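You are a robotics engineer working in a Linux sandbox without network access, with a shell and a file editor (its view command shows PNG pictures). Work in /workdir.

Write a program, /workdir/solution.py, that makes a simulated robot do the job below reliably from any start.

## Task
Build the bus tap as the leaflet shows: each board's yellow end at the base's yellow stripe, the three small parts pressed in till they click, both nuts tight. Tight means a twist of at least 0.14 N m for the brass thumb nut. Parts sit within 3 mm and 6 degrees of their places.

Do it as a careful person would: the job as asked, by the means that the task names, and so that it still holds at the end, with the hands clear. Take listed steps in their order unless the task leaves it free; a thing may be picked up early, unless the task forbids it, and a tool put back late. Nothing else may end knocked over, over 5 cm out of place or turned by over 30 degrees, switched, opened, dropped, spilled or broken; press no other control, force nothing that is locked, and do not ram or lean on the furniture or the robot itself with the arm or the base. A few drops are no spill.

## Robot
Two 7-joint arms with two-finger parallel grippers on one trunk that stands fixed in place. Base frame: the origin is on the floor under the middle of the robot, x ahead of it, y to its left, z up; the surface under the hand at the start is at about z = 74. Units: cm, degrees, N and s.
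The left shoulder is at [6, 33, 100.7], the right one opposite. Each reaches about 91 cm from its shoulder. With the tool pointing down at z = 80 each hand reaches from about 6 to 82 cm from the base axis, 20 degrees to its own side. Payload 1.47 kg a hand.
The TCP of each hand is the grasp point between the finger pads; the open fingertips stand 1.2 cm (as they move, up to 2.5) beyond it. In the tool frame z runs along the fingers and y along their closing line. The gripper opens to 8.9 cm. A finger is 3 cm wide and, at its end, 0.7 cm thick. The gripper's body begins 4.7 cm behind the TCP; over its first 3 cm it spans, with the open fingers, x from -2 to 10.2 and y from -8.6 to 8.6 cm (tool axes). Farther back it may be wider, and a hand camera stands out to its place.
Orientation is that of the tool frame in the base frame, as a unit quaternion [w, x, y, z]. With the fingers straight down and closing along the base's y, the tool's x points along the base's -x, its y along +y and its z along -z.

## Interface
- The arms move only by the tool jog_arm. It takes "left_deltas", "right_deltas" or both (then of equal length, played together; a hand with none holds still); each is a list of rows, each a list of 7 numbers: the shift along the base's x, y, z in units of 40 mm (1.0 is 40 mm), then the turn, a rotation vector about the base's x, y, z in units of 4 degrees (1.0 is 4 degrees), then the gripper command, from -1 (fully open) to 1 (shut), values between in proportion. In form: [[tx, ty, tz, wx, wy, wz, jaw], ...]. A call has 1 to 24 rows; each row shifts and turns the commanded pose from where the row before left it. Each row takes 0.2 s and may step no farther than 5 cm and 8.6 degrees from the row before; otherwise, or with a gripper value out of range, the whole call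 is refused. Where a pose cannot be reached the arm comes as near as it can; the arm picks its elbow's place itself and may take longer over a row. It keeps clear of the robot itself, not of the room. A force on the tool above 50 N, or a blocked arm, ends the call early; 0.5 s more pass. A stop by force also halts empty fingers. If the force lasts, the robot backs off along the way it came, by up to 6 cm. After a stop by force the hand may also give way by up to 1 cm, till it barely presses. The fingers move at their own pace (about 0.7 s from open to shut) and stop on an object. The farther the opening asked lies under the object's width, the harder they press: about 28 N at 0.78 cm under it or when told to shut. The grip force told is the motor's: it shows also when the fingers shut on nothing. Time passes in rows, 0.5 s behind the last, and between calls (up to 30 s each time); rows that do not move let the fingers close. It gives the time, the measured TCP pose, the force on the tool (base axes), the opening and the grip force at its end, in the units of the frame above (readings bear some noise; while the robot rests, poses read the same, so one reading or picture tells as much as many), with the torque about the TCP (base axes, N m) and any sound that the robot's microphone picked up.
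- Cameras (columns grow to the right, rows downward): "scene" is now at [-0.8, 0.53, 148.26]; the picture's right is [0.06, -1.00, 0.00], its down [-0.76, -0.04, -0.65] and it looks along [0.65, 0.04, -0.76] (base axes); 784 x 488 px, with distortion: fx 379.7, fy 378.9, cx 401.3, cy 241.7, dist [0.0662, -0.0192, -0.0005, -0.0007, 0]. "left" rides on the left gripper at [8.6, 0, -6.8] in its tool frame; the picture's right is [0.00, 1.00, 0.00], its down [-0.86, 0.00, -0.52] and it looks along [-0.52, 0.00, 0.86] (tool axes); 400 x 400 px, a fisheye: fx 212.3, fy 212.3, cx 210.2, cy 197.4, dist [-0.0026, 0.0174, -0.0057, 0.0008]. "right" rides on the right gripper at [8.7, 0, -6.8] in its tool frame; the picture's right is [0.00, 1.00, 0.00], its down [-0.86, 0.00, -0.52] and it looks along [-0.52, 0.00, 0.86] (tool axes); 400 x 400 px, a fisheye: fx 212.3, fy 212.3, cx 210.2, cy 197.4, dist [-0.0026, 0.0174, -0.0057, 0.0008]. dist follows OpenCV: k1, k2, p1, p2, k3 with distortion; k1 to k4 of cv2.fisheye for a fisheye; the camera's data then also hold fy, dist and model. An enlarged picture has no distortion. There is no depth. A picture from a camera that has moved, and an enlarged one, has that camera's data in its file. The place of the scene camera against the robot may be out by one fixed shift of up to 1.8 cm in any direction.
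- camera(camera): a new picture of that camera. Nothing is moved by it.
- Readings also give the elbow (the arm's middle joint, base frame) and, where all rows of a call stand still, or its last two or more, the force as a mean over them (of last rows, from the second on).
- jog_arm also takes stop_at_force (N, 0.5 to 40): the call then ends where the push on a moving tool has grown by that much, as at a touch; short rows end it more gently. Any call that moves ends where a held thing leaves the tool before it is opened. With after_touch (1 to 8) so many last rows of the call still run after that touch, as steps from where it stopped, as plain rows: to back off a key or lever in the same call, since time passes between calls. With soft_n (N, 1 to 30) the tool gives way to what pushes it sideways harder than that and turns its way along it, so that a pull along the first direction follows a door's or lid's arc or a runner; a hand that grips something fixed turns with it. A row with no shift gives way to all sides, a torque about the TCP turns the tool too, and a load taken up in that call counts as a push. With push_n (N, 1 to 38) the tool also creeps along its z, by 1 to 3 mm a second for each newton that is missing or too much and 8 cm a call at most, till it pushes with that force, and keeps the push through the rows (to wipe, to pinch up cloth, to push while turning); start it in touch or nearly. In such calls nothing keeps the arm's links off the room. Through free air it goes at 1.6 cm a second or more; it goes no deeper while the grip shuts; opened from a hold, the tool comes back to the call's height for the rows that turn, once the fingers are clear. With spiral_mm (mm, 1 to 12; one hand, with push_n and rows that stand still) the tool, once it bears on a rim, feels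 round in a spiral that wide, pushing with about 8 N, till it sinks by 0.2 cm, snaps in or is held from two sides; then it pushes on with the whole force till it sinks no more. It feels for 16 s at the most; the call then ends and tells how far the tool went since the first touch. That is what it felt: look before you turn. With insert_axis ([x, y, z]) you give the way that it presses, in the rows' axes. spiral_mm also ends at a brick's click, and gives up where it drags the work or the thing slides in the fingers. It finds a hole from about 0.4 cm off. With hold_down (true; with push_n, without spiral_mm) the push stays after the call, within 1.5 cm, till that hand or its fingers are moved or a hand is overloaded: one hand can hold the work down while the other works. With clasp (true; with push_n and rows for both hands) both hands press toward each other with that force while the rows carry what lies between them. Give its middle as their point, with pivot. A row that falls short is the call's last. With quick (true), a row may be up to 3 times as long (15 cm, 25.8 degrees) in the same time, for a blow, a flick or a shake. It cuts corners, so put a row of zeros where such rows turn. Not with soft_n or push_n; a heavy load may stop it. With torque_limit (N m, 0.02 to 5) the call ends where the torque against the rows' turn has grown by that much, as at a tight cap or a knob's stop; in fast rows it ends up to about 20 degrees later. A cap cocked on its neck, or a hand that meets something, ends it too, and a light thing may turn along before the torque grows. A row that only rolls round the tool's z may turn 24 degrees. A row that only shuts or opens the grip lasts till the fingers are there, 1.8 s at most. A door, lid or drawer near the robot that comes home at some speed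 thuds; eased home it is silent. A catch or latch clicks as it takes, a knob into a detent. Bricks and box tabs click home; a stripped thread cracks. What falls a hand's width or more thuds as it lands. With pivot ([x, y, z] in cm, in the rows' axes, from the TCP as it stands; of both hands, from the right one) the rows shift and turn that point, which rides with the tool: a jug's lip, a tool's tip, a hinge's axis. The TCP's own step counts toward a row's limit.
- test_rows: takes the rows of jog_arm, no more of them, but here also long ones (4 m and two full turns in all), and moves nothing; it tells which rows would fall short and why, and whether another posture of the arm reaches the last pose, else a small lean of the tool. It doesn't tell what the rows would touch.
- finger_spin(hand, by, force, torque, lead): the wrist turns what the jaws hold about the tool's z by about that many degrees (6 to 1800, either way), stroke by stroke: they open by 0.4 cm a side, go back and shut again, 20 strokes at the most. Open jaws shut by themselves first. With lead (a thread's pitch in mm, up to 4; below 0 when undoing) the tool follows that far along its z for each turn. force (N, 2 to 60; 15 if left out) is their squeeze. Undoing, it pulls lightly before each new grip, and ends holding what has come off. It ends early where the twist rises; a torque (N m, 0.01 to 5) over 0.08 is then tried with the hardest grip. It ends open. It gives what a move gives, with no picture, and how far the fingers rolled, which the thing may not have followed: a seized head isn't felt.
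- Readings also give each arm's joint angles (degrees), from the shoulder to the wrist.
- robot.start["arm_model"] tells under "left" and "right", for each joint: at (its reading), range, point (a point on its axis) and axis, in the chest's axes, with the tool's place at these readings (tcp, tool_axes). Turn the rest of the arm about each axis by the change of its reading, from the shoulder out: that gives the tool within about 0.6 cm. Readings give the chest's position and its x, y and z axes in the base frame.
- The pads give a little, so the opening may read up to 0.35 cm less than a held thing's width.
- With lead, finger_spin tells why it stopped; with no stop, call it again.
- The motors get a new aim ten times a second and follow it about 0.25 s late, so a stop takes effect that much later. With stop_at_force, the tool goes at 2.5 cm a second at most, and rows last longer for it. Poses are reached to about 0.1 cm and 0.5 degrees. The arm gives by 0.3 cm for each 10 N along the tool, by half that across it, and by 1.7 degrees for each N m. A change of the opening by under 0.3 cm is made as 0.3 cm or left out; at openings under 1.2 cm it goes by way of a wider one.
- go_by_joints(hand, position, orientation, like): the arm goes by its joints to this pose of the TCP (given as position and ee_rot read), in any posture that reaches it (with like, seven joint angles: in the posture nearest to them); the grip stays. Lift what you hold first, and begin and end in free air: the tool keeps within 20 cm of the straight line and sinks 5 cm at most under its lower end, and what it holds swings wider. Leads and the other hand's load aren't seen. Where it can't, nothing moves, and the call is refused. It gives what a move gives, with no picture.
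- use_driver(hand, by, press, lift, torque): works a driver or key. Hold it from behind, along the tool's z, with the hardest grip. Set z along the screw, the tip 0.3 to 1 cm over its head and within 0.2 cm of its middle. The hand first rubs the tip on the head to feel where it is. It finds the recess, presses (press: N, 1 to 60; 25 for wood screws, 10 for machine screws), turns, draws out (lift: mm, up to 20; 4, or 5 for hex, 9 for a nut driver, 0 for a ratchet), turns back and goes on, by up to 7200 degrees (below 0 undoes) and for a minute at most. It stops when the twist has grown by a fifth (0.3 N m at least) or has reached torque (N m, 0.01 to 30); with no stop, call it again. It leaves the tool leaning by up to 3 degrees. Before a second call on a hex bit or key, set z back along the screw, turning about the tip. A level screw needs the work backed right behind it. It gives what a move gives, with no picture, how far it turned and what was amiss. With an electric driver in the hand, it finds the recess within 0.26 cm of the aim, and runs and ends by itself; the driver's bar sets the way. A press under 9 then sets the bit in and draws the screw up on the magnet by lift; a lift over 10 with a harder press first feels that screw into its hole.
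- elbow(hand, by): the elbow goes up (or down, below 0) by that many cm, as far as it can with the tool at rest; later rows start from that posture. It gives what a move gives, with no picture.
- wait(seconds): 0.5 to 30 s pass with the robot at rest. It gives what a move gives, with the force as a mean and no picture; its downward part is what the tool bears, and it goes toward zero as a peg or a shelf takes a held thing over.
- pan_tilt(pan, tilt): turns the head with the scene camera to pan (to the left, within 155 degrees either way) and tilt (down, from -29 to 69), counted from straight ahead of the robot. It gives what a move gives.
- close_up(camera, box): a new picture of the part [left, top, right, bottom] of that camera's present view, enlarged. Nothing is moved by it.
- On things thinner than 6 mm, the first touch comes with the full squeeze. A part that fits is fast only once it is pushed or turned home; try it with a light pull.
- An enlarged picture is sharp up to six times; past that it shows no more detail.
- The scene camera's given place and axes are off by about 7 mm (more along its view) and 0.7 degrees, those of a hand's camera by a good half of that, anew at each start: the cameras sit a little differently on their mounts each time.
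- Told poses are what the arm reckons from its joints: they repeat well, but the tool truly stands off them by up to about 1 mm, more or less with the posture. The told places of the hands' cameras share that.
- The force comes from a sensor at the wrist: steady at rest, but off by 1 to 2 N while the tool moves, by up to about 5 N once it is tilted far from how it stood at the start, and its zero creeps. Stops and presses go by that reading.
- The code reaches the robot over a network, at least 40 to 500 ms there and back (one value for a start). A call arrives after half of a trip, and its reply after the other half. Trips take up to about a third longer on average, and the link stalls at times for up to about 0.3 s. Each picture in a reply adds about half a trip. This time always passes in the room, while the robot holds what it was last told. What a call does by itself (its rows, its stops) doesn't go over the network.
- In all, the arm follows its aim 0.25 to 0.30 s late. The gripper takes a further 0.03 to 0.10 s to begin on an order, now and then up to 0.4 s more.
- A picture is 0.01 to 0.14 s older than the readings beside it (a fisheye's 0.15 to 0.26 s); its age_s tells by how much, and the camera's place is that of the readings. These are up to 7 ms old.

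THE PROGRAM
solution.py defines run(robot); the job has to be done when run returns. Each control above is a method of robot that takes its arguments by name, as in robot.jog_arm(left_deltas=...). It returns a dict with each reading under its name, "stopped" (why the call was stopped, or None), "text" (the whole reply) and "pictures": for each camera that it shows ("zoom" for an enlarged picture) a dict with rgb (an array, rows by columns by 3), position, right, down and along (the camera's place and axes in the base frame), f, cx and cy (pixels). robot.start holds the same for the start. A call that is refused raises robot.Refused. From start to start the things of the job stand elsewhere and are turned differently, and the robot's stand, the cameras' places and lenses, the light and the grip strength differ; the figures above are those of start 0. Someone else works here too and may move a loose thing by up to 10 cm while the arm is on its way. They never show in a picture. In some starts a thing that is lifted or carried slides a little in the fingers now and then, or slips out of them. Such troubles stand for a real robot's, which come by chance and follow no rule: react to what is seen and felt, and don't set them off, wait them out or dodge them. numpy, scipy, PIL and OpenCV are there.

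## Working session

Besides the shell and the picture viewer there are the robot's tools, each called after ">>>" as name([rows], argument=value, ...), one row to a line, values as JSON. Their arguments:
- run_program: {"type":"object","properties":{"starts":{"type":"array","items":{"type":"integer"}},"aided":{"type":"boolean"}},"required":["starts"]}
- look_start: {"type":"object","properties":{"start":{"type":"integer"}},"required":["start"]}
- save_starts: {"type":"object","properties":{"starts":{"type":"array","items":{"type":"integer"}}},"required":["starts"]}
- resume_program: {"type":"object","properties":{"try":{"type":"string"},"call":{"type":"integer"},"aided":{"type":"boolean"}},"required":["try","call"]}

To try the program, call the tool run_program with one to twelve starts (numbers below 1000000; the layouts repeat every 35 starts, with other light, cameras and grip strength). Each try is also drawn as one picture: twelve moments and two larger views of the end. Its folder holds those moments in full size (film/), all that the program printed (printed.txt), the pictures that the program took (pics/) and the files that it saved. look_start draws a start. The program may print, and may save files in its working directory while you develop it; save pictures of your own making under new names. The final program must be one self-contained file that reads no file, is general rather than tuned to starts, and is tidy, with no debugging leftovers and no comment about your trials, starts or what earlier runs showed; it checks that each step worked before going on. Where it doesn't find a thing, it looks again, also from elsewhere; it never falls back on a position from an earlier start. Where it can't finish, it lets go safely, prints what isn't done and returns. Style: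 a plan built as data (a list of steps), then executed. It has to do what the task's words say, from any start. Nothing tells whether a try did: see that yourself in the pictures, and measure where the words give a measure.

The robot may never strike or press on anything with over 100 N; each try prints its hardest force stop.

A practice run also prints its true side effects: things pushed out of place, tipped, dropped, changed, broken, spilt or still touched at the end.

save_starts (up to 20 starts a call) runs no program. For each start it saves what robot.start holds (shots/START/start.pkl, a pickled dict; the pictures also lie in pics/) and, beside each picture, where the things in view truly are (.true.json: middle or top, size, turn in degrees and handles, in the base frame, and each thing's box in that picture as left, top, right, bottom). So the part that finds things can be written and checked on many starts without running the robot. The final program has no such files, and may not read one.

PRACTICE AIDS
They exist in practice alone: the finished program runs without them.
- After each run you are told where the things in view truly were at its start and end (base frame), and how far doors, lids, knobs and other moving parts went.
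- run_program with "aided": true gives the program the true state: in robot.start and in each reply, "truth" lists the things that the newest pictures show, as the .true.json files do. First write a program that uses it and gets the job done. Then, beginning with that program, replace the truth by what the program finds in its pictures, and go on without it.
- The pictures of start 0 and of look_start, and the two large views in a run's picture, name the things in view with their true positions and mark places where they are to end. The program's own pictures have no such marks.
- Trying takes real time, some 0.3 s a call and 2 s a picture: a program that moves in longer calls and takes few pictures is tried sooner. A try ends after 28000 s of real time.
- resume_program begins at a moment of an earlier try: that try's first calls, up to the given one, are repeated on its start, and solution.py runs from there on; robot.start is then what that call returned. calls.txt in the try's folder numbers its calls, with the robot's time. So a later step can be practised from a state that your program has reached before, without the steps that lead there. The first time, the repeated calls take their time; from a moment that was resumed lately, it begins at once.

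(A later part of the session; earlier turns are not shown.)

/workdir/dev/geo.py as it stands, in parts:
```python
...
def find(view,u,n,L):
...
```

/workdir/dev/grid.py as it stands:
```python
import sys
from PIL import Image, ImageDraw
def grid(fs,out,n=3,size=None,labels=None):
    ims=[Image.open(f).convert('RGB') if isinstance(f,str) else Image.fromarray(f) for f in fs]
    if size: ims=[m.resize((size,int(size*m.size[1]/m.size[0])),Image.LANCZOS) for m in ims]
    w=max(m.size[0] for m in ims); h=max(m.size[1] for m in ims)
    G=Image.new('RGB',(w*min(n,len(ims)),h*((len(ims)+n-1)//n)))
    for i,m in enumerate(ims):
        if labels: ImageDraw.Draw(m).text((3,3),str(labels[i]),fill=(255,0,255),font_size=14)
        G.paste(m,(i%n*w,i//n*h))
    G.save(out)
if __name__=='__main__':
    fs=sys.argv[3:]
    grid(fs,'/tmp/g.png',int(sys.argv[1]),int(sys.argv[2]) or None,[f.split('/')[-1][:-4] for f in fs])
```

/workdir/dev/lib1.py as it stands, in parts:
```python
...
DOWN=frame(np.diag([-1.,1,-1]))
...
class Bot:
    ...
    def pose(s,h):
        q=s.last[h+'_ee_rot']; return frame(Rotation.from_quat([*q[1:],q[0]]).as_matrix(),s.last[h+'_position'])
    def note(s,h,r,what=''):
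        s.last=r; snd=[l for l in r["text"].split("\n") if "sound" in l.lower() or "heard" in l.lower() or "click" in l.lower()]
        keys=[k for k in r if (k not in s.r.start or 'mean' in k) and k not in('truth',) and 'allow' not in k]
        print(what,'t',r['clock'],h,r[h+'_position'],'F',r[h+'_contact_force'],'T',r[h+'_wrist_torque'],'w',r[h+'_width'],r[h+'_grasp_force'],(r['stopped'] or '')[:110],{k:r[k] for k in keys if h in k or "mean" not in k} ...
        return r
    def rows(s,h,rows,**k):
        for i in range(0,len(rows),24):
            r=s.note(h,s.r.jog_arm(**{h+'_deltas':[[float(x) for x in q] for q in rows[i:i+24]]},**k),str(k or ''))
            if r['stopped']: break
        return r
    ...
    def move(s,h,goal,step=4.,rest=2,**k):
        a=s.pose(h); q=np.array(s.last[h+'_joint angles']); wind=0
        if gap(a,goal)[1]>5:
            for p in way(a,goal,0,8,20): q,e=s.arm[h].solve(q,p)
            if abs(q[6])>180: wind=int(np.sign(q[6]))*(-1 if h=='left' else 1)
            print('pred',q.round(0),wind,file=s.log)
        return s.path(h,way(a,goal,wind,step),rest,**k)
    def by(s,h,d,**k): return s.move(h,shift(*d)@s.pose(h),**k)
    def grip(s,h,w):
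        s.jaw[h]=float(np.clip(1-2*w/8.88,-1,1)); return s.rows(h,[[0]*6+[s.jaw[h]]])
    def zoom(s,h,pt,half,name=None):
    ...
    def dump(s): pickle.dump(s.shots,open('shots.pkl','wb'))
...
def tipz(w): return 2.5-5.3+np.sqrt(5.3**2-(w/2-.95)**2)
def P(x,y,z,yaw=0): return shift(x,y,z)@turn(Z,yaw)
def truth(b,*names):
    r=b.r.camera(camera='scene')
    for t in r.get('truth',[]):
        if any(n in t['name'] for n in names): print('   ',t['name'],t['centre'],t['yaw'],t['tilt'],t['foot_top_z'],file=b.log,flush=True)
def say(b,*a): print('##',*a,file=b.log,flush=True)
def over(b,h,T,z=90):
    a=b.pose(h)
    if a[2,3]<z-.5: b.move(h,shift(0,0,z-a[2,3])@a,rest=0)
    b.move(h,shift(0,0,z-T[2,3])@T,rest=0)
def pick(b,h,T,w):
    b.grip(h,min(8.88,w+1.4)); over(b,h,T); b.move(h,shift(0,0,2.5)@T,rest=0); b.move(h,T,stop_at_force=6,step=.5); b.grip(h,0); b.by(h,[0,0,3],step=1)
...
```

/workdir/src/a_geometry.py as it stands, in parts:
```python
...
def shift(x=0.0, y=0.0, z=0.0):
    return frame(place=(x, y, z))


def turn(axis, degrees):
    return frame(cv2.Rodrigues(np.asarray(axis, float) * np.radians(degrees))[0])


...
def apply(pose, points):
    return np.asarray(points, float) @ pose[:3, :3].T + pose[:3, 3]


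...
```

View /tmp/g.png

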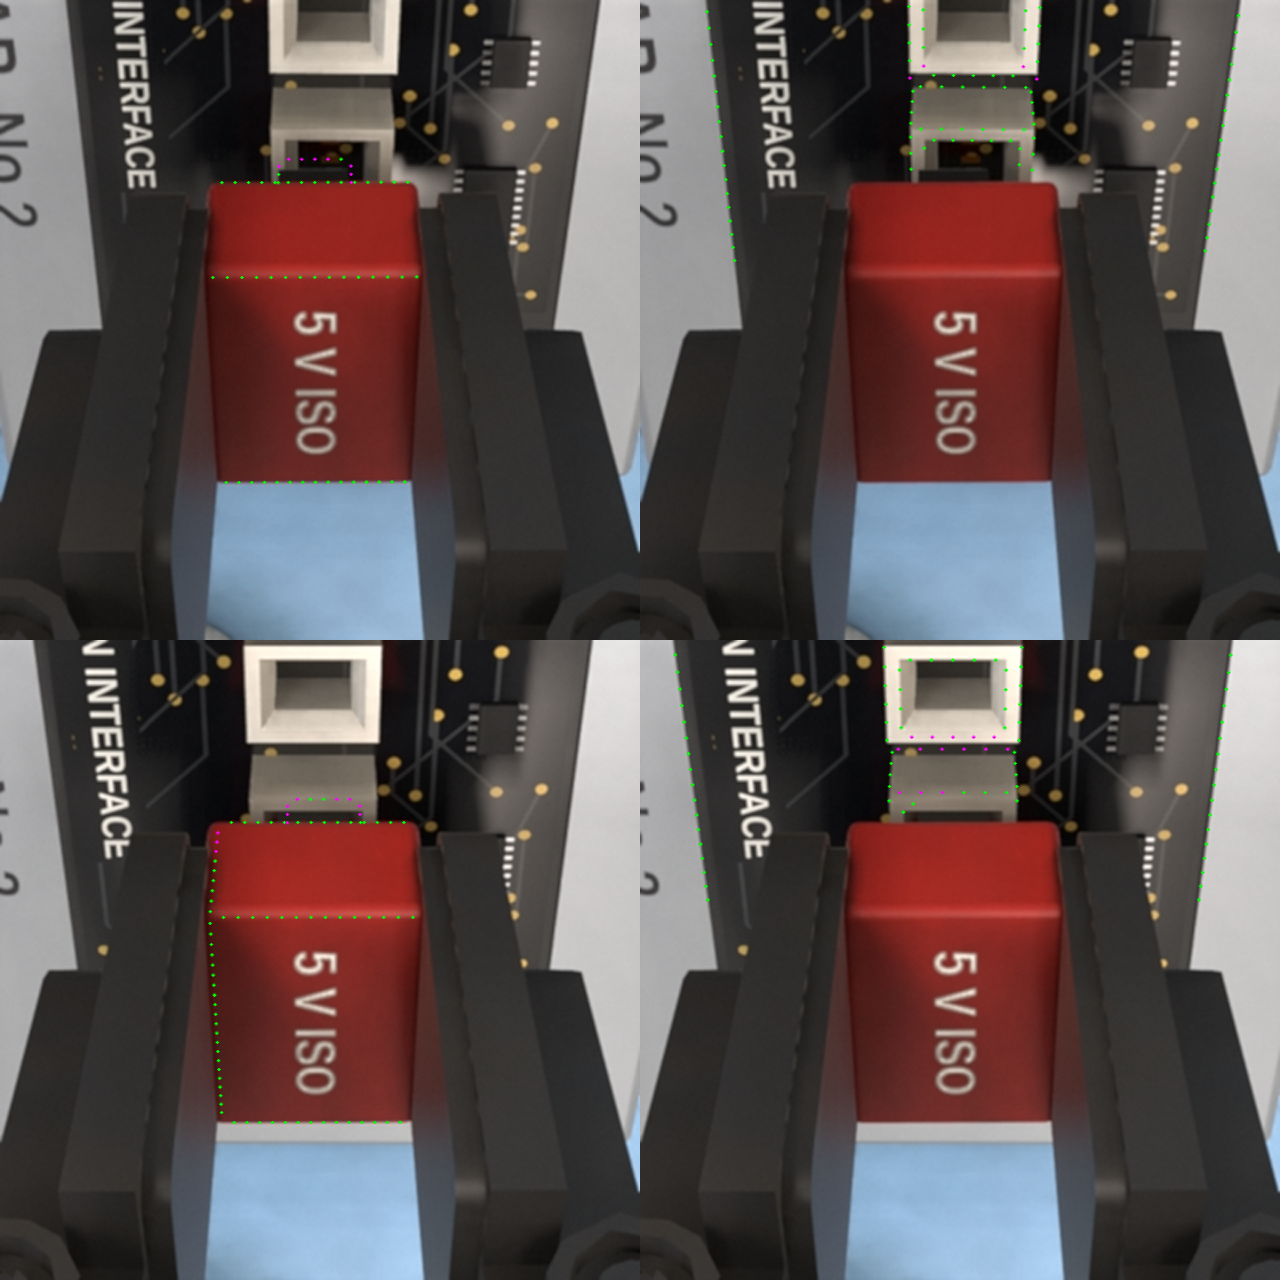

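```bash
cd /workdir; cat > /tmp/exp.py <<'EOF'
def run(robot):
    b=Bot(robot)
    B=P(54,-1,75.2,-90); h='right'; name='red'; x=1.62
    r=b.rows(h,[[0]*6+[1]]*4,push_n=25,spiral_mm=3); print(r['text'][-500:])
    b.zoom(h,apply(b.pose(h),[0,0,2.5]),3,name+'_down')
    r=b.rows(h,[[0]*6+[1]]*10,push_n=35); print(r['text'][-300:])
    r=b.rows(h,[[0]*6+[1]]*3)
    b.grip(h,3.2); b.by(h,[0,0,8]); truth(b,'base','black',name); b.zoom(h,apply(B,[x,0,2]),4,name+'_after')
    b.dump()
EOF
cat src/a_geometry.py dev/lib1.py /tmp/exp.py > solution.py
```

```text
(no output)
```

>>> resume_program(try="010_start1", call=60, aided=true)

```text
start 1: the program ran to its end; ended at 124 s after 8 calls; force stops 0; side effects: none; picture: runs/012_start1/film.png
truly, at the start (base frame, cm): bus tap base middle [54.0, -1.0, 78.2], turned -90.0 degrees; black interface board middle [56.9, 24.6, 76.1], turned -1.0 degrees; green driver board middle [57.1, 33.4, 76.1], turned -1.0 degrees; brown perfboard middle [47.0, 14.7, 74.9], turned -172.0 degrees; white spacer bar middle [70.9, -26.9, 75.4], turned -30.0 degrees; white spacer bar middle [51.1, -20.9, 75.4], turned -44.0 degrees; white spacer bar middle [51.7, -13.6, 75.4], turned 43.0 degrees; white spacer bar middle [35.5, -24.3, 75.2], turned 36.0 degrees; blue transceiver module middle [57.3, -13.6, 75.2], turned 178.0 degrees; red isolator module middle [42.1, -2.8, 75.0], turned -79.0 degrees; purple resistor plug middle [57.7, -21.0, 74.8], turned 154.0 degrees; brass thumb nut middle [62.9, 2.7, 74.9], turned -33.0 degrees; brass thumb nut middle [61.9, -4.9, 74.9], turned -8.0 degrees; teal battery cell middle [53.3, -38.5, 78.1], turned -90.0 degrees; teal battery cell middle [57.3, -38.5,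 78.1], turned -90.0 degrees; teal battery cell middle [51.3, -43.3, 78.1], turned -90.0 degrees
truly, at the end (base frame, cm): bus tap base middle [53.8, -1.1, 78.2], turned -91.0 degrees; black interface board middle [53.8, -0.8, 76.3], turned -91.0 degrees; green driver board middle [57.1, 33.4, 76.1], turned -1.0 degrees; brown perfboard middle [47.0, 14.7, 74.9], turned -172.0 degrees; white spacer bar middle [70.9, -26.9, 75.4], turned -30.0 degrees; white spacer bar middle [51.1, -20.9, 75.4], turned -44.0 degrees; white spacer bar middle [51.7, -13.6, 75.4], turned 43.0 degrees; white spacer bar middle [35.5, -24.3, 75.2], turned 36.0 degrees; blue transceiver module middle [59.4, -17.8, 75.2], turned 160.0 degrees; red isolator module middle [53.8, -2.8, 77.1], turned -91.0 degrees; purple resistor plug middle [57.7, -21.0, 74.8], turned 154.0 degrees; brass thumb nut middle [62.9, 2.7, 74.9], turned -33.0 degrees; brass thumb nut middle [61.9, -4.9, 74.9], turned -8.0 degrees; module stand middle [64.8, -17.6, 74.8], turned -90.0 degrees; leaflet middle [79.4, -0.8, 87.5], turned -87.0 degrees; board rest middle [57.2, 24.6, 74.9], turned -91.0 degrees
ht_joint angles: [49.2, 31.1, -18.6, 106.5, 13.3, 43.4, -65.8]
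right_elbow: [19.9, -19.41, 123.2]
right joints allow a turn about the tool's z of: [270.0, -150.0]
the right tool went since the first touch: [-0.34, -0.37, -0.57]
chest position: [0.02, -0.0, 100.7]
chest axes: [[1.0, 0.0, -0.0001], [0.0, 1.0, 0.0], [0.0001, 0.0, 1.0]]
head pan, tilt: [8.5, 57.8]
heard: snap
stopped in row 4 (right hand): it sank and bears again, or is held from two sides; the commanded pose is now the measured one
int angles: [48.7, 31.6, -18.2, 105.9, 13.4, 43.4, -65.9]
right_elbow: [20.2, -19.39, 122.98]
right joints allow a turn about the tool's z of: [270.0, -150.0]
chest position: [-0.08, -0.0, 100.69]
chest axes: [[1.0, 0.0, 0.001], [0.0, 1.0, 0.0001], [-0.001, -0.0001, 1.0]]
head pan, tilt: [8.5, 57.8]
```

```bash
cd /workdir/runs/012_start1; cut -c1-300 log.txt
```

```text
{'push_n': 25, 'spiral_mm': 3} t 115.3 right [53.67, -2.93, 79.57] F [-0.1, 0.2, 0.9] T [-0.05, -0.03, -0.03] w 2.0 28.2 stopped in row 4 (right hand): it sank and bears again, or is held from two sides; the commanded pose is now t {'right_mean force': [-0.25, -1.16, 8.69], 'the right tool went sinc
{'push_n': 35} t 118.5 right [53.85, -2.82, 79.48] F [-15.1, -8.2, 35.4] T [-0.28, 0.42, -0.04] w 2.0 27.8  {'right_mean force': [-12.47, -6.64, 29.4]} 
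 t 119.9 right [53.86, -2.81, 79.48] F [-14.8, -7.9, 35.3] T [-0.3, 0.43, -0.03] w 2.0 28.1  {'right_mean force': [-15.01, -7.92, 35.25]} 
 t 122.0 right [53.84, -2.83, 79.5] F [-0.4, 0.2, 0.3] T [-0.03, -0.04, 0.0] w 3.19 0.0  {'right_mean force': [-0.55, 0.16, 0.38]} 
 t 123.5 right [53.73, -2.97, 85.54] F [-0.4, 0.3, 0.1] T [-0.05, -0.04, 0.0] w 3.19 0.1  {'right_mean force': [-0.65, -0.17, 0.55]} 
    bus tap base [53.8, -1.1, 78.2] -91.0 0 [74.2, 82.2]
    black interface board [53.8, -0.8, 76.3] -91.0 0 [75.8, 76.8]
    red isolator module [53.8, -2.8, 77.1] -91.0 0 [76.1, 78.1]
```

```bash
cd /workdir; cat > /tmp/exp.py <<'EOF'
def run(robot):
    b=Bot(robot)
    B=P(54,-1,75.2,-90); h='right'; name='red'; x=1.62
    for n in (8,12,16,19,22,25,28,32):
        r=b.rows(h,[[0]*6+[1]]*6,push_n=n,soft_n=2); say(b,r[h+'_ee_rot'],r.get('heard'))
        if 'snap' in r['text']: say(b,[k for k in r if k not in robot.start]); break
    r=b.rows(h,[[0]*6+[1]]*8,push_n=25,soft_n=2)
    r=b.rows(h,[[0]*6+[1]]*3)
    truth(b,'base','black',name)
    for i in range(6): r=b.rows(h,[[0,0,.25/4,0,0,0,1]]+[[0]*6+[1]]*3)
    b.grip(h,3.2); b.by(h,[0,0,8]); truth(b,'base','black',name)
EOF
cat src/a_geometry.py dev/lib1.py /tmp/exp.py > solution.py
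```

```text
(no output)
```

>>> resume_program(try="010_start1", call=60, aided=true)

```text
start 1: the program ran to its end; ended at 129 s after 16 calls; force stops 0; side effects: none; picture: runs/013_start1/film.png
truly, at the start (base frame, cm): bus tap base middle [54.0, -1.0, 78.2], turned -90.0 degrees; black interface board middle [56.9, 24.6, 76.1], turned -1.0 degrees; green driver board middle [57.1, 33.4, 76.1], turned -1.0 degrees; brown perfboard middle [47.0, 14.7, 74.9], turned -172.0 degrees; white spacer bar middle [70.9, -26.9, 75.4], turned -30.0 degrees; white spacer bar middle [51.1, -20.9, 75.4], turned -44.0 degrees; white spacer bar middle [51.7, -13.6, 75.4], turned 43.0 degrees; white spacer bar middle [35.5, -24.3, 75.2], turned 36.0 degrees; blue transceiver module middle [57.3, -13.6, 75.2], turned 178.0 degrees; red isolator module middle [42.1, -2.8, 75.0], turned -79.0 degrees; purple resistor plug middle [57.7, -21.0, 74.8], turned 154.0 degrees; brass thumb nut middle [62.9, 2.7, 74.9], turned -33.0 degrees; brass thumb nut middle [61.9, -4.9, 74.9], turned -8.0 degrees; teal battery cell middle [53.3, -38.5, 78.1], turned -90.0 degrees; teal battery cell middle [57.3, -38.5, 78.1], turned -90.0 degrees; teal battery cell middle [51.3, -43.3, 78.1], turned -90.0 degrees
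truly, at the end (base frame, cm): bus tap base middle [53.8, -1.0, 78.2], turned -90.0 degrees; black interface board middle [53.7, -0.8, 76.3], turned -90.0 degrees; green driver board middle [57.1, 33.4, 76.1], turned -1.0 degrees; brown perfboard middle [47.0, 14.7, 74.9], turned -172.0 degrees; white spacer bar middle [70.9, -26.9, 75.4], turned -30.0 degrees; white spacer bar middle [51.1, -20.9, 75.4], turned -44.0 degrees; white spacer bar middle [51.7, -13.6, 75.4], turned 43.0 degrees; white spacer bar middle [35.5, -24.3, 75.2], turned 36.0 degrees; blue transceiver module middle [59.4, -17.8, 75.2], turned 160.0 degrees; red isolator module middle [53.7, -2.8, 77.1], turned -90.0 degrees; purple resistor plug middle [57.7, -21.0, 74.8], turned 154.0 degrees; brass thumb nut middle [62.9, 2.7, 74.9], turned -33.0 degrees; brass thumb nut middle [61.9, -4.9, 74.9], turned -8.0 degrees; module stand middle [64.8, -17.6, 74.8], turned -90.0 degrees; leaflet middle [79.4, -0.8, 87.5], turned -87.0 degrees; board rest middle [57.2, 24.6, 74.9], turned -91.0 degrees
```

```bash
cd /workdir/runs/013_start1; cut -c1-240 log.txt
```

```text
{'push_n': 8, 'soft_n': 2} t 105.0 right [54.03, -2.57, 80.12] F [-1.4, -0.8, 6.8] T [-0.11, 0.02, -0.01] w 2.0 27.6  {'right_mean force': [-1.57, -0.84, 6.49]} 
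## [-0.002, 0.708, 0.707, 0.001] None
{'push_n': 12, 'soft_n': 2} t 106.9 right [54.03, -2.6, 80.07] F [-1.9, -0.8, 10.5] T [-0.08, 0.02, -0.01] w 2.0 28.1  {'right_mean force': [-2.45, -1.17, 10.61]} 
## [-0.003, 0.708, 0.706, 0.003] None
{'push_n': 16, 'soft_n': 2} t 109.0 right [54.03, -2.65, 79.98] F [-2.0, -1.7, 14.3] T [-0.12, 0.06, 0.0] w 2.0 27.9  {'right_mean force': [-2.82, -1.84, 14.54]} 
## [-0.002, 0.708, 0.706, 0.004] None
{'push_n': 19, 'soft_n': 2} t 110.9 right [54.02, -2.67, 79.54] F [-3.3, -1.9, 19.9] T [-0.27, 0.07, 0.0] w 2.0 28.1  {'right_mean force': [-1.63, -1.8, 16.16], 'heard': 'snap'} ['heard: snap']
## [-0.001, 0.708, 0.707, 0.004] snap
## ['left_mean force', 'right_mean force', 'heard']
{'push_n': 25, 'soft_n': 2} t 113.3 right [54.0, -2.68, 79.54] F [-0.9, -0.8, 24.2] T [-0.26, 0.03, 0.0] w 2.0 28.3  {'right_mean force': [-2.32, -1.63, 23.49]} 
 t 114.7 right [54.0, -2.68, 79.54] F [-0.8, -0.8, 24.1] T [-0.25, 0.01, 0.01] w 2.0 28.1  {'right_mean force': [-0.79, -0.8, 24.06]} 
    bus tap base [54.0, -1.0, 78.2] -90.0 0 [74.2, 82.2]
    black interface board [54.0, -0.6, 76.3] -90.0 0 [75.8, 76.8]
    red isolator module [54.0, -2.6, 77.0] -90.0 1 [76.0, 78.1]
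 t 116.6 right [53.96, -2.75, 79.53] F [-0.5, -0.8, 21.9] T [-0.22, 0.02, 0.0] w 2.0 28.3  {'right_mean force': [-0.61, -0.84, 21.24]} 
 t 118.2 right [53.95, -2.75, 79.53] F [1.0, -0.1, 18.1] T [-0.14, -0.05, 0.0] w 2.0 28.2  {'right_mean force': [1.16, 0.16, 18.16]} 
 t 119.8 right [53.94, -2.75, 79.54] F [3.8, 1.7, 12.8] T [-0.12, -0.12, -0.01] w 2.0 27.9  {'right_mean force': [3.82, 1.74, 12.7]} 
 t 121.5 right [53.89, -2.76, 79.54] F [6.0, 2.2, 7.5] T [-0.01, -0.23, -0.11] w 2.0 28.1  {'right_mean force': [5.89, 2.38, 7.82]} 
 t 123.1 right [53.89, -2.77, 79.54] F [5.8, 2.6, 4.7] T [-0.04, -0.2, -0.09] w 2.0 28.1  {'right_mean force': [5.77, 2.41, 4.87]} 
 t 124.7 right [53.77, -2.83, 79.54] F [4.0, 1.5, 3.1] T [0.01, -0.19, -0.06] w 2.0 28.4  {'right_mean force': [4.09, 1.49, 2.89]} 
 t 126.4 right [53.76, -2.83, 79.53] F [-0.1, 0.2, 0.2] T [-0.04, 0.0, 0.0] w 3.19 0.0  {'right_mean force': [-0.13, 0.18, 0.33]} 
 t 128.0 right [53.41, -2.95, 87.35] F [-0.3, 0.4, 0.2] T [-0.07, -0.03, 0.0] w 3.19 0.1  {'right_mean force': [-0.64, 0.06, 0.56]} 
    bus tap base [53.8, -1.0, 78.2] -90.0 0 [74.2, 82.2]
    black interface board [53.7, -0.8, 76.3] -90.0 0 [75.8, 76.8]
    red isolator module [53.7, -2.8, 77.1] -90.0 0 [76.1, 78.1]
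```

```bash
cd /workdir; cat >> dev/lib1.py <<'EOF'
def tr(b,name,near=None):
    ts=[t for t in b.r.camera(camera='scene')['truth'] if name in t['name']]
    if near is not None: ts.sort(key=lambda t:np.hypot(t['centre'][0]-near[0],t['centre'][1]-near[1]))
    t=ts[0]; say(b,t['name'],t['centre'],t['yaw'],t['tilt']); return P(*t['centre'],t['yaw'])
def park(b,h):
    s=1 if h=='left' else -1; b.by(h,[0,0,6],rest=0); b.move(h,shift(40,40*s,105)@turn(Z,45*s)@DOWN,rest=0)
def put(b,h,B,G,x,y,z0,z1,name,w,R=np.eye(4)):
    T=B@shift(x,y,z0)@R@G; over(b,h,T); b.move(h,T); b.move(h,T); b.zoom(h,apply(b.pose(h),[0,0,2.5]),max(3.5,w),name+'_over')
    b.by(h,[0,0,z1-z0],stop_at_force=5,step=.4)
    if 'nut' in name: return
    b.grip(h,w+.7); b.by(h,[0,0,7]); b.zoom(h,apply(B,[0,0,3]),7,name+'_after')
EOF
cat > /tmp/exp.py <<'EOF'
def run(robot):
    b=Bot(robot); h='right'; park(b,h)
    B=tr(b,'base')@shift(0,0,-3)
    S=tr(b,'spacer',(51.7,-13.6)); G=shift(0,0,tipz(.94)+.4)@turn(Z,-90)@DOWN
    pick(b,h,S@G,.94); put(b,h,B,G,4.3,0,8.7,2.65,'s1',.94)
    park(b,h); tr(b,'spacer',(54,-5))
    S=tr(b,'spacer',(35.5,-24.3)); G=shift(0,0,tipz(5.18)-.3)@turn(Z,0)@DOWN
    pick(b,h,S@G,5.18); put(b,h,B,G,-4.3,0,8.7,1.8,'s2',5.18)
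    park(b,h); tr(b,'spacer',(54,3))
    h='left'; S=tr(b,'green')@shift(.31,0,-.5); G=shift(0,0,tipz(5.6)-.35)@turn(Z,180)@DOWN
    pick(b,h,S@G,5.6); put(b,h,B,G,0,0,7.5,3,'green',5.6); park(b,h); tr(b,'green')
    h='right'
    S=tr(b,'spacer',(51,-21)); G=shift(0,0,tipz(5.18)-.3)@turn(Z,0)@DOWN
    pick(b,h,S@G,5.18); put(b,h,B,G,4.3,0,8.7,4.3,'s3',5.18)
    park(b,h); tr(b,'spacer',(54,-5))
    S=tr(b,'spacer',(71,-27)); G=shift(0,0,tipz(.94)+.4)@turn(Z,90)@DOWN
    pick(b,h,S@G,.94); put(b,h,B,G,-4.3,0,8.7,4.3,'s4',.94)
    park(b,h); tr(b,'spacer',(54,3))
    h='left'; S=tr(b,'brown')@shift(.31,0,-.72); G=shift(0,0,tipz(1.12)+.4)@turn(Z,180)@DOWN
    pick(b,h,S@G,1.12); put(b,h,B,G,0,0,7.5,5.5,'brown',1.12); park(b,h); tr(b,'brown')
    h='right'; S=tr(b,'nut',(62,-5)); B=tr(b,'base')@shift(0,0,-3); G=shift(0,0,tipz(2.06)-.3)@DOWN
    pick(b,h,P(*S[:3,3],0)@G,2.06); put(b,h,B,G,4.3,2,8.2,7,'nut1',2.06,turn(Z,90))
    b.dump()
EOF
cat src/a_geometry.py dev/lib1.py /tmp/exp.py > solution.py; tail -2 runs/013_start1/calls.txt
```

```text
75 128.0 s jog_arm
76 128.3 s camera
```

>>> resume_program(try="013_start1", call=76, aided=true)

```text
start 1: the program ran to its end; ended at 352 s after 133 calls; force stops 0; side effects: tap nut2 is still touched; picture: runs/014_start1/film.png
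truly, at the start (base frame, cm): bus tap base middle [54.0, -1.0, 78.2], turned -90.0 degrees; black interface board middle [56.9, 24.6, 76.1], turned -1.0 degrees; green driver board middle [57.1, 33.4, 76.1], turned -1.0 degrees; brown perfboard middle [47.0, 14.7, 74.9], turned -172.0 degrees; white spacer bar middle [70.9, -26.9, 75.4], turned -30.0 degrees; white spacer bar middle [51.1, -20.9, 75.4], turned -44.0 degrees; white spacer bar middle [51.7, -13.6, 75.4], turned 43.0 degrees; white spacer bar middle [35.5, -24.3, 75.2], turned 36.0 degrees; blue transceiver module middle [57.3, -13.6, 75.2], turned 178.0 degrees; red isolator module middle [42.1, -2.8, 75.0], turned -79.0 degrees; purple resistor plug middle [57.7, -21.0, 74.8], turned 154.0 degrees; brass thumb nut middle [62.9, 2.7, 74.9], turned -33.0 degrees; brass thumb nut middle [61.9, -4.9, 74.9], turned -8.0 degrees; teal battery cell middle [53.3, -38.5, 78.1], turned -90.0 degrees; teal battery cell middle [57.3, -38.5, 78.1], turned -90.0 degrees; teal battery cell middle [51.3, -43.3, 78.1], turned -90.0 degrees
truly, at the end (base frame, cm): bus tap base middle [53.8, -1.0, 78.2], turned -90.0 degrees; black interface board middle [53.7, -0.8, 76.3], turned -90.0 degrees; green driver board middle [53.8, -0.7, 78.8], turned -90.0 degrees; brown perfboard middle [53.8, -0.7, 81.6], turned -90.0 degrees; white spacer bar middle [53.8, 3.3, 79.7], turned -90.0 degrees; white spacer bar middle [53.7, -5.3, 79.7], turned -90.0 degrees; white spacer bar middle [53.7, -5.3, 77.1], turned -91.0 degrees; white spacer bar middle [53.8, 3.3, 77.1], turned -90.0 degrees; blue transceiver module middle [59.4, -17.8, 75.2], turned 160.0 degrees; red isolator module middle [53.7, -2.8, 77.1], turned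 -90.0 degrees; purple resistor plug middle [57.7, -21.0, 74.8], turned 154.0 degrees; brass thumb nut middle [62.9, 2.7, 74.9], turned -33.0 degrees; brass thumb nut middle [55.8, -5.3, 82.8], turned -8.0 degrees; module stand middle [64.8, -17.6, 74.8], turned -90.0 degrees; leaflet middle [79.4, -0.8, 87.5], turned -87.0 degrees; board rest middle [57.2, 24.6, 74.9], turned -91.0 degrees
```

```bash
cd /workdir/runs/014_start1; grep -E "^##|stop_at" log.txt | cut -c1-150;  python3 ../../dev/grid.py 5 264 {s1,s2,green,s3,s4,brown}_{over,after}.png nut1_over.png; tail -2 calls.txt
```

```text
## bus tap base [53.8, -1.0, 78.2] -90.0 0
## white spacer bar [51.7, -13.6, 75.4] 43.0 0
{'stop_at_force': 6} t 142.6 right [51.73, -13.61, 78.24] F [-0.4, 0.3, 0.3] T [-0.05, -0.05, 0.0] w 2.29 0.0  {'right_mean force': [-0.46, 0.24, 0.38
{'stop_at_force': 5} t 156.1 right [53.91, -5.26, 86.16] F [-0.8, -0.8, 1.4] T [-0.07, -0.08, -0.02] w 0.99 27.6 stopped in row 4 (right hand): the fo
## white spacer bar [53.8, -5.4, 77.2] -91.0 0
## white spacer bar [35.5, -24.3, 75.2] 36.0 0
{'stop_at_force': 6} t 173.7 right [35.54, -24.24, 77.24] F [-0.4, -0.1, 0.4] T [0.0, -0.04, 0.01] w 6.61 0.0  {'right_mean force': [-0.43, 0.05, 0.39
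{'stop_at_force': 5} t 187.7 right [53.85, 3.2, 85.38] F [-0.3, -0.1, 0.4] T [-0.06, -0.04, 0.02] w 5.13 27.6 stopped in row 4 (right hand): the force
## white spacer bar [53.8, 3.3, 77.2] -90.0 0
## green driver board [57.1, 33.4, 76.1] -1.0 0
{'stop_at_force': 6} t 207.2 left [57.42, 33.35, 77.41] F [0.6, -0.3, 0.3] T [0.03, 0.1, -0.01] w 7.08 0.1  {'left_mean force': [0.52, -0.47, 0.29]} 
{'stop_at_force': 5} t 222.8 left [53.8, -1.05, 80.05] F [-0.8, 0.0, 2.8] T [0.08, -0.01, -0.03] w 5.6 28.0  {'left_mean force': [-0.92, 0.02, 2.54]} 
## green driver board [53.8, -0.7, 78.8] -90.0 0
## white spacer bar [51.1, -20.9, 75.4] -44.0 0
{'stop_at_force': 6} t 238.4 right [51.12, -20.89, 77.36] F [-0.7, 0.4, 0.3] T [-0.06, -0.08, 0.01] w 6.55 0.0  {'right_mean force': [-0.52, 0.29, 0.3
{'stop_at_force': 5} t 252.3 right [53.84, -5.28, 81.67] F [0.0, -0.2, 4.1] T [-0.09, -0.09, 0.02] w 5.13 27.5  {'right_mean force': [-0.24, -0.04, 3.
## white spacer bar [53.8, -5.3, 79.7] -90.0 0
## white spacer bar [70.9, -26.9, 75.4] -30.0 0
{'stop_at_force': 6} t 273.8 right [70.86, -26.91, 78.19] F [-0.6, 0.7, 0.4] T [-0.11, -0.06, 0.01] w 2.35 0.0  {'right_mean force': [-0.57, 0.53, 0.4
{'stop_at_force': 5} t 292.5 right [53.88, 3.26, 85.95] F [-0.8, -0.1, 0.5] T [-0.05, -0.1, 0.02] w 0.99 27.6 stopped in row 5 (right hand): the force
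## white spacer bar [53.8, 3.3, 79.7] -90.0 0
## brown perfboard [47.0, 14.7, 74.9] -172.0 0
{'stop_at_force': 6} t 309.1 left [46.67, 14.71, 77.1] F [0.0, -0.4, 0.2] T [0.04, 0.02, -0.01] w 2.49 0.2  {'left_mean force': [0.19, -0.36, 0.31]} 
{'stop_at_force': 5} t 322.0 left [53.83, -1.02, 83.9] F [0.2, -0.2, 0.7] T [-0.01, 0.08, -0.02] w 1.19 27.6 stopped in row 6 (left hand): the force o
## brown perfboard [53.8, -0.7, 81.6] -90.0 0
## brass thumb nut [61.9, -4.9, 74.9] -8.0 0
## bus tap base [53.8, -1.0, 78.2] -90.0 0
{'stop_at_force': 6} t 341.4 right [61.84, -4.87, 77.13] F [-0.4, 0.4, 0.4] T [-0.06, -0.03, 0.0] w 3.48 0.1  {'right_mean force': [-0.57, 0.46, 0.48]
{'stop_at_force': 5} t 352.1 right [55.72, -5.36, 85.11] F [-1.1, 0.0, 0.4] T [-0.07, -0.06, 0.0] w 2.03 28.2 stopped in row 4 (right hand): the force
208 350.3 s close_up
209 352.1 s jog_arm
```

View /tmp/g.png

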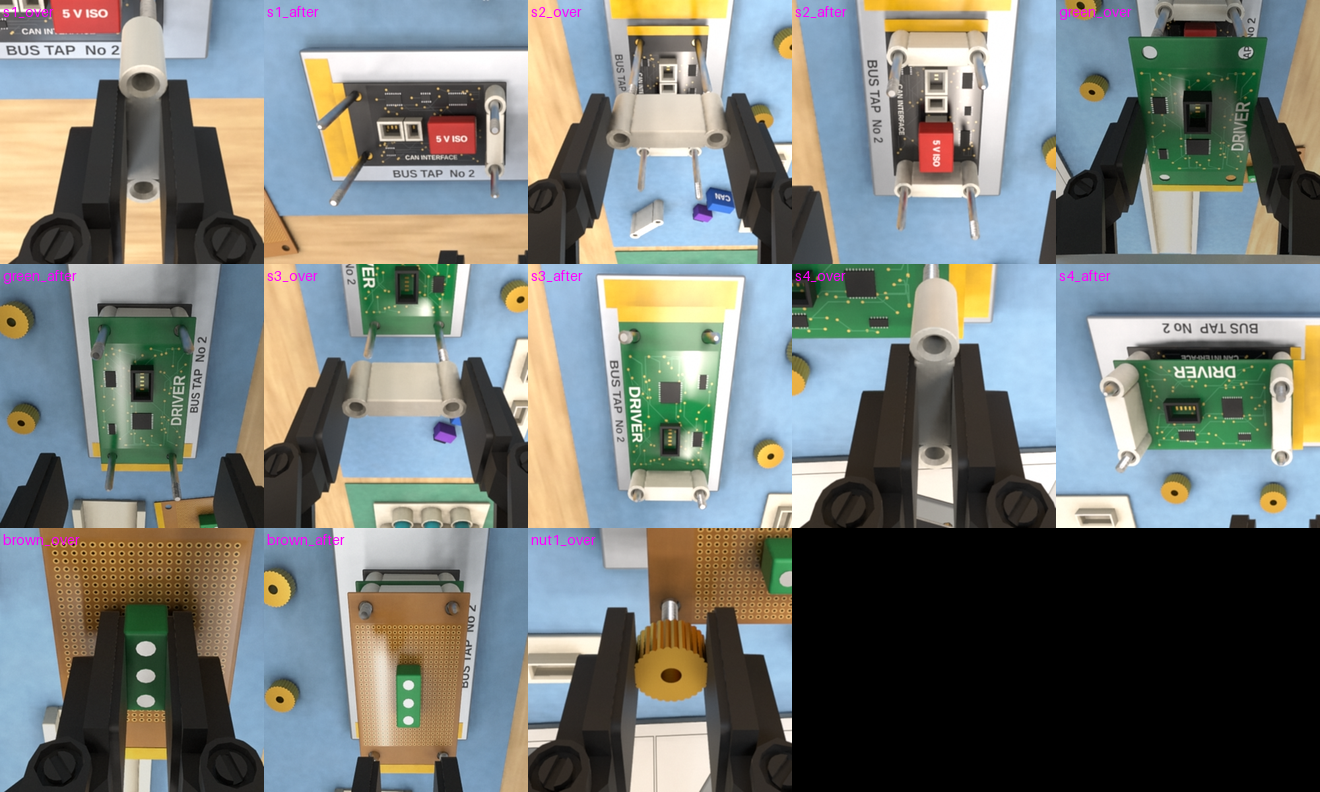

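```bash
cd /workdir; cat > /tmp/exp.py <<'EOF'
def run(robot):
    b=Bot(robot); h='right'
    for i in range(6):
        r=b.note(h,robot.finger_spin(hand=h,by=1080,force=15,torque=0.2,lead=0.8),'spin'); say(b,r['text'][r['text'].find('head pan'):]); say(b,r[h+'_ee_rot'])
        truth(b,'base','nut'); b.zoom(h,apply(b.pose(h),[0,0,2.5]),3,f'spin{i}')
        if r['stopped']: break
EOF
cat src/a_geometry.py dev/lib1.py /tmp/exp.py > solution.py
```

```text
(no output)
```

>>> resume_program(try="014_start1", call=209, aided=true)

```text
start 1: the program ran to its end; ended at 522 s after 9 calls; force stops 0; side effects: none; picture: runs/015_start1/film.png
truly, at the start (base frame, cm): bus tap base middle [54.0, -1.0, 78.2], turned -90.0 degrees; black interface board middle [56.9, 24.6, 76.1], turned -1.0 degrees; green driver board middle [57.1, 33.4, 76.1], turned -1.0 degrees; brown perfboard middle [47.0, 14.7, 74.9], turned -172.0 degrees; white spacer bar middle [70.9, -26.9, 75.4], turned -30.0 degrees; white spacer bar middle [51.1, -20.9, 75.4], turned -44.0 degrees; white spacer bar middle [51.7, -13.6, 75.4], turned 43.0 degrees; white spacer bar middle [35.5, -24.3, 75.2], turned 36.0 degrees; blue transceiver module middle [57.3, -13.6, 75.2], turned 178.0 degrees; red isolator module middle [42.1, -2.8, 75.0], turned -79.0 degrees; purple resistor plug middle [57.7, -21.0, 74.8], turned 154.0 degrees; brass thumb nut middle [62.9, 2.7, 74.9], turned -33.0 degrees; brass thumb nut middle [61.9, -4.9, 74.9], turned -8.0 degrees; teal battery cell middle [53.3, -38.5, 78.1], turned -90.0 degrees; teal battery cell middle [57.3, -38.5, 78.1], turned -90.0 degrees; teal battery cell middle [51.3, -43.3, 78.1], turned -90.0 degrees
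truly, at the end (base frame, cm): bus tap base middle [53.9, -1.0, 78.2], turned -92.0 degrees; black interface board middle [53.9, -0.7, 76.3], turned -92.0 degrees; green driver board middle [54.0, -0.6, 78.8], turned -92.0 degrees; brown perfboard middle [54.0, -0.6, 81.6], turned -92.0 degrees; white spacer bar middle [54.1, 3.4, 79.7], turned -92.0 degrees; white spacer bar middle [53.8, -5.2, 79.7], turned -92.0 degrees; white spacer bar middle [53.7, -5.3, 77.2], turned -93.0 degrees; blue transceiver module middle [59.4, -17.8, 75.2], turned 160.0 degrees; red isolator module middle [53.8, -2.7, 77.1], turned -92.0 degrees; purple resistor plug middle [57.7, -21.0, 74.8], turned 154.0 degrees; brass thumb nut middle [62.9, 2.7, 74.9], turned -33.0 degrees; brass thumb nut middle [55.8, -5.3, 81.8], turned 20.0 degrees; module stand middle [64.8, -17.6, 74.8], turned -90.0 degrees; leaflet middle [79.4, -0.8, 87.5], turned -87.0 degrees; board rest middle [57.2, 24.6, 74.9], turned -91.0 degrees; new gear middle [52.2, 47.1, 74.8], turned -90.0 degrees
```

```bash
cd /workdir/runs/015_start1; cut -c1-500 log.txt;  python3 ../../dev/grid.py 6 220 spin*.png
```

```text
spin t 416.8 right [55.83, -5.51, 84.91] F [-0.5, 0.4, 0.3] T [-0.06, -0.05, 0.01] w 3.13 0.1  {'right_mean force': [-0.5, 0.43, 0.33], 'fingers rolled': 1080.0, 'strokes': 7} 
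## head pan, tilt: [8.5, 57.8]
fingers rolled: 1080.0
strokes: 7
## [-0.006, 1.0, -0.004, 0.0]
    bus tap base [53.8, -1.1, 78.2] -90.0 0 [74.2, 82.2]
    brass thumb nut [62.9, 2.7, 74.9] -33.0 0 [74.2, 75.6]
    brass thumb nut [55.8, -5.4, 82.1] -11.0 0 [81.4, 82.8]
spin t 477.9 right [55.79, -5.6, 84.79] F [-0.4, 0.4, 0.3] T [-0.06, -0.05, 0.0] w 3.13 0.0  {'right_mean force': [-0.41, 0.39, 0.41], 'fingers rolled': 1010.0, 'strokes': 7} 
## head pan, tilt: [8.5, 57.8]
fingers rolled: 1010.0
strokes: 7
## [0.005, -0.57, 0.822, 0.002]
    bus tap base [53.8, -1.1, 78.2] -91.0 0 [74.2, 82.2]
    brass thumb nut [62.9, 2.7, 74.9] -33.0 0 [74.2, 75.6]
    brass thumb nut [55.7, -5.4, 81.8] 56.0 0 [81.1, 82.5]
spin t 521.2 right [55.87, -5.57, 84.65] F [-0.4, 0.5, 0.5] T [-0.07, -0.03, 0.0] w 3.13 0.0 the twist at the wrist rose to the torque asked for {'right_mean force': [-0.25, 0.45, 0.46], 'fingers rolled': 386.0, 'strokes': 5} 
## head pan, tilt: [8.5, 57.8]
fingers rolled: 386.0
strokes: 5
stopped: the twist at the wrist rose to the torque asked for
## [-0.006, 0.681, 0.733, 0.002]
    bus tap base [53.9, -1.0, 78.2] -92.0 0 [74.2, 82.2]
    brass thumb nut [62.9, 2.7, 74.9] -33.0 0 [74.2, 75.6]
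    brass thumb nut [55.8, -5.3, 81.8] 20.0 0 [81.1, 82.5]
```

```bash
cd /workdir; cat > /tmp/exp.py <<'EOF'
def run(robot):
    b=Bot(robot); h='right'
    for i in range(6):
        r=b.note(h,robot.finger_spin(hand=h,by=330,force=15,torque=0.06,lead=2),'spin'); 
        tr(b,'nut',(55.8,-5.3))
        if r['stopped']: break
    say(b,r['text'])
    b.grip(h,0)
    for i in range(30):
        r=b.rows(h,[[0,0,0,0,0,-1.,1]]+[[0]*6+[1]]*3); truth(b,'base','nut') if i%2 else 0
        if abs(r[h+'_wrist_torque'][2])>.6 or r.get('heard'): break
EOF
cat src/a_geometry.py dev/lib1.py /tmp/exp.py > solution.py
```

```text
(no output)
```

>>> resume_program(try="014_start1", call=209, aided=true)

```text
start 1: the program ran to its end; ended at 553 s after 58 calls; force stops 0; side effects: tap nut2 is still touched; picture: runs/016_start1/film.png
truly, at the start (base frame, cm): bus tap base middle [54.0, -1.0, 78.2], turned -90.0 degrees; black interface board middle [56.9, 24.6, 76.1], turned -1.0 degrees; green driver board middle [57.1, 33.4, 76.1], turned -1.0 degrees; brown perfboard middle [47.0, 14.7, 74.9], turned -172.0 degrees; white spacer bar middle [70.9, -26.9, 75.4], turned -30.0 degrees; white spacer bar middle [51.1, -20.9, 75.4], turned -44.0 degrees; white spacer bar middle [51.7, -13.6, 75.4], turned 43.0 degrees; white spacer bar middle [35.5, -24.3, 75.2], turned 36.0 degrees; blue transceiver module middle [57.3, -13.6, 75.2], turned 178.0 degrees; red isolator module middle [42.1, -2.8, 75.0], turned -79.0 degrees; purple resistor plug middle [57.7, -21.0, 74.8], turned 154.0 degrees; brass thumb nut middle [62.9, 2.7, 74.9], turned -33.0 degrees; brass thumb nut middle [61.9, -4.9, 74.9], turned -8.0 degrees; teal battery cell middle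 [53.3, -38.5, 78.1], turned -90.0 degrees; teal battery cell middle [57.3, -38.5, 78.1], turned -90.0 degrees; teal battery cell middle [51.3, -43.3, 78.1], turned -90.0 degrees
truly, at the end (base frame, cm): bus tap base middle [53.9, -1.2, 78.2], turned -91.0 degrees; black interface board middle [53.8, -1.0, 76.3], turned -91.0 degrees; green driver board middle [53.9, -0.8, 78.8], turned -91.0 degrees; brown perfboard middle [53.8, -0.9, 81.6], turned -91.0 degrees; white spacer bar middle [53.9, 3.1, 79.7], turned -91.0 degrees; white spacer bar middle [53.8, -5.5, 79.7], turned -91.0 degrees; white spacer bar middle [53.8, -5.5, 77.2], turned -91.0 degrees; white spacer bar middle [53.9, 3.2, 77.1], turned -91.0 degrees; blue transceiver module middle [59.4, -17.8, 75.2], turned 160.0 degrees; purple resistor plug middle [57.7, -21.0, 74.8], turned 154.0 degrees; brass thumb nut middle [62.9, 2.7, 74.9], turned -33.0 degrees; brass thumb nut middle [55.8, -5.5, 81.8], turned 44.0 degrees; module stand middle [64.8, -17.6, 74.8], turned -90.0 degrees; leaflet middle [79.4, -0.8, 87.5], turned -87.0 degrees; board rest middle [57.2, 24.6, 74.9], turned -91.0 degrees; new gear middle [52.2, 47.1, 74.8], turned -90.0 degrees
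```

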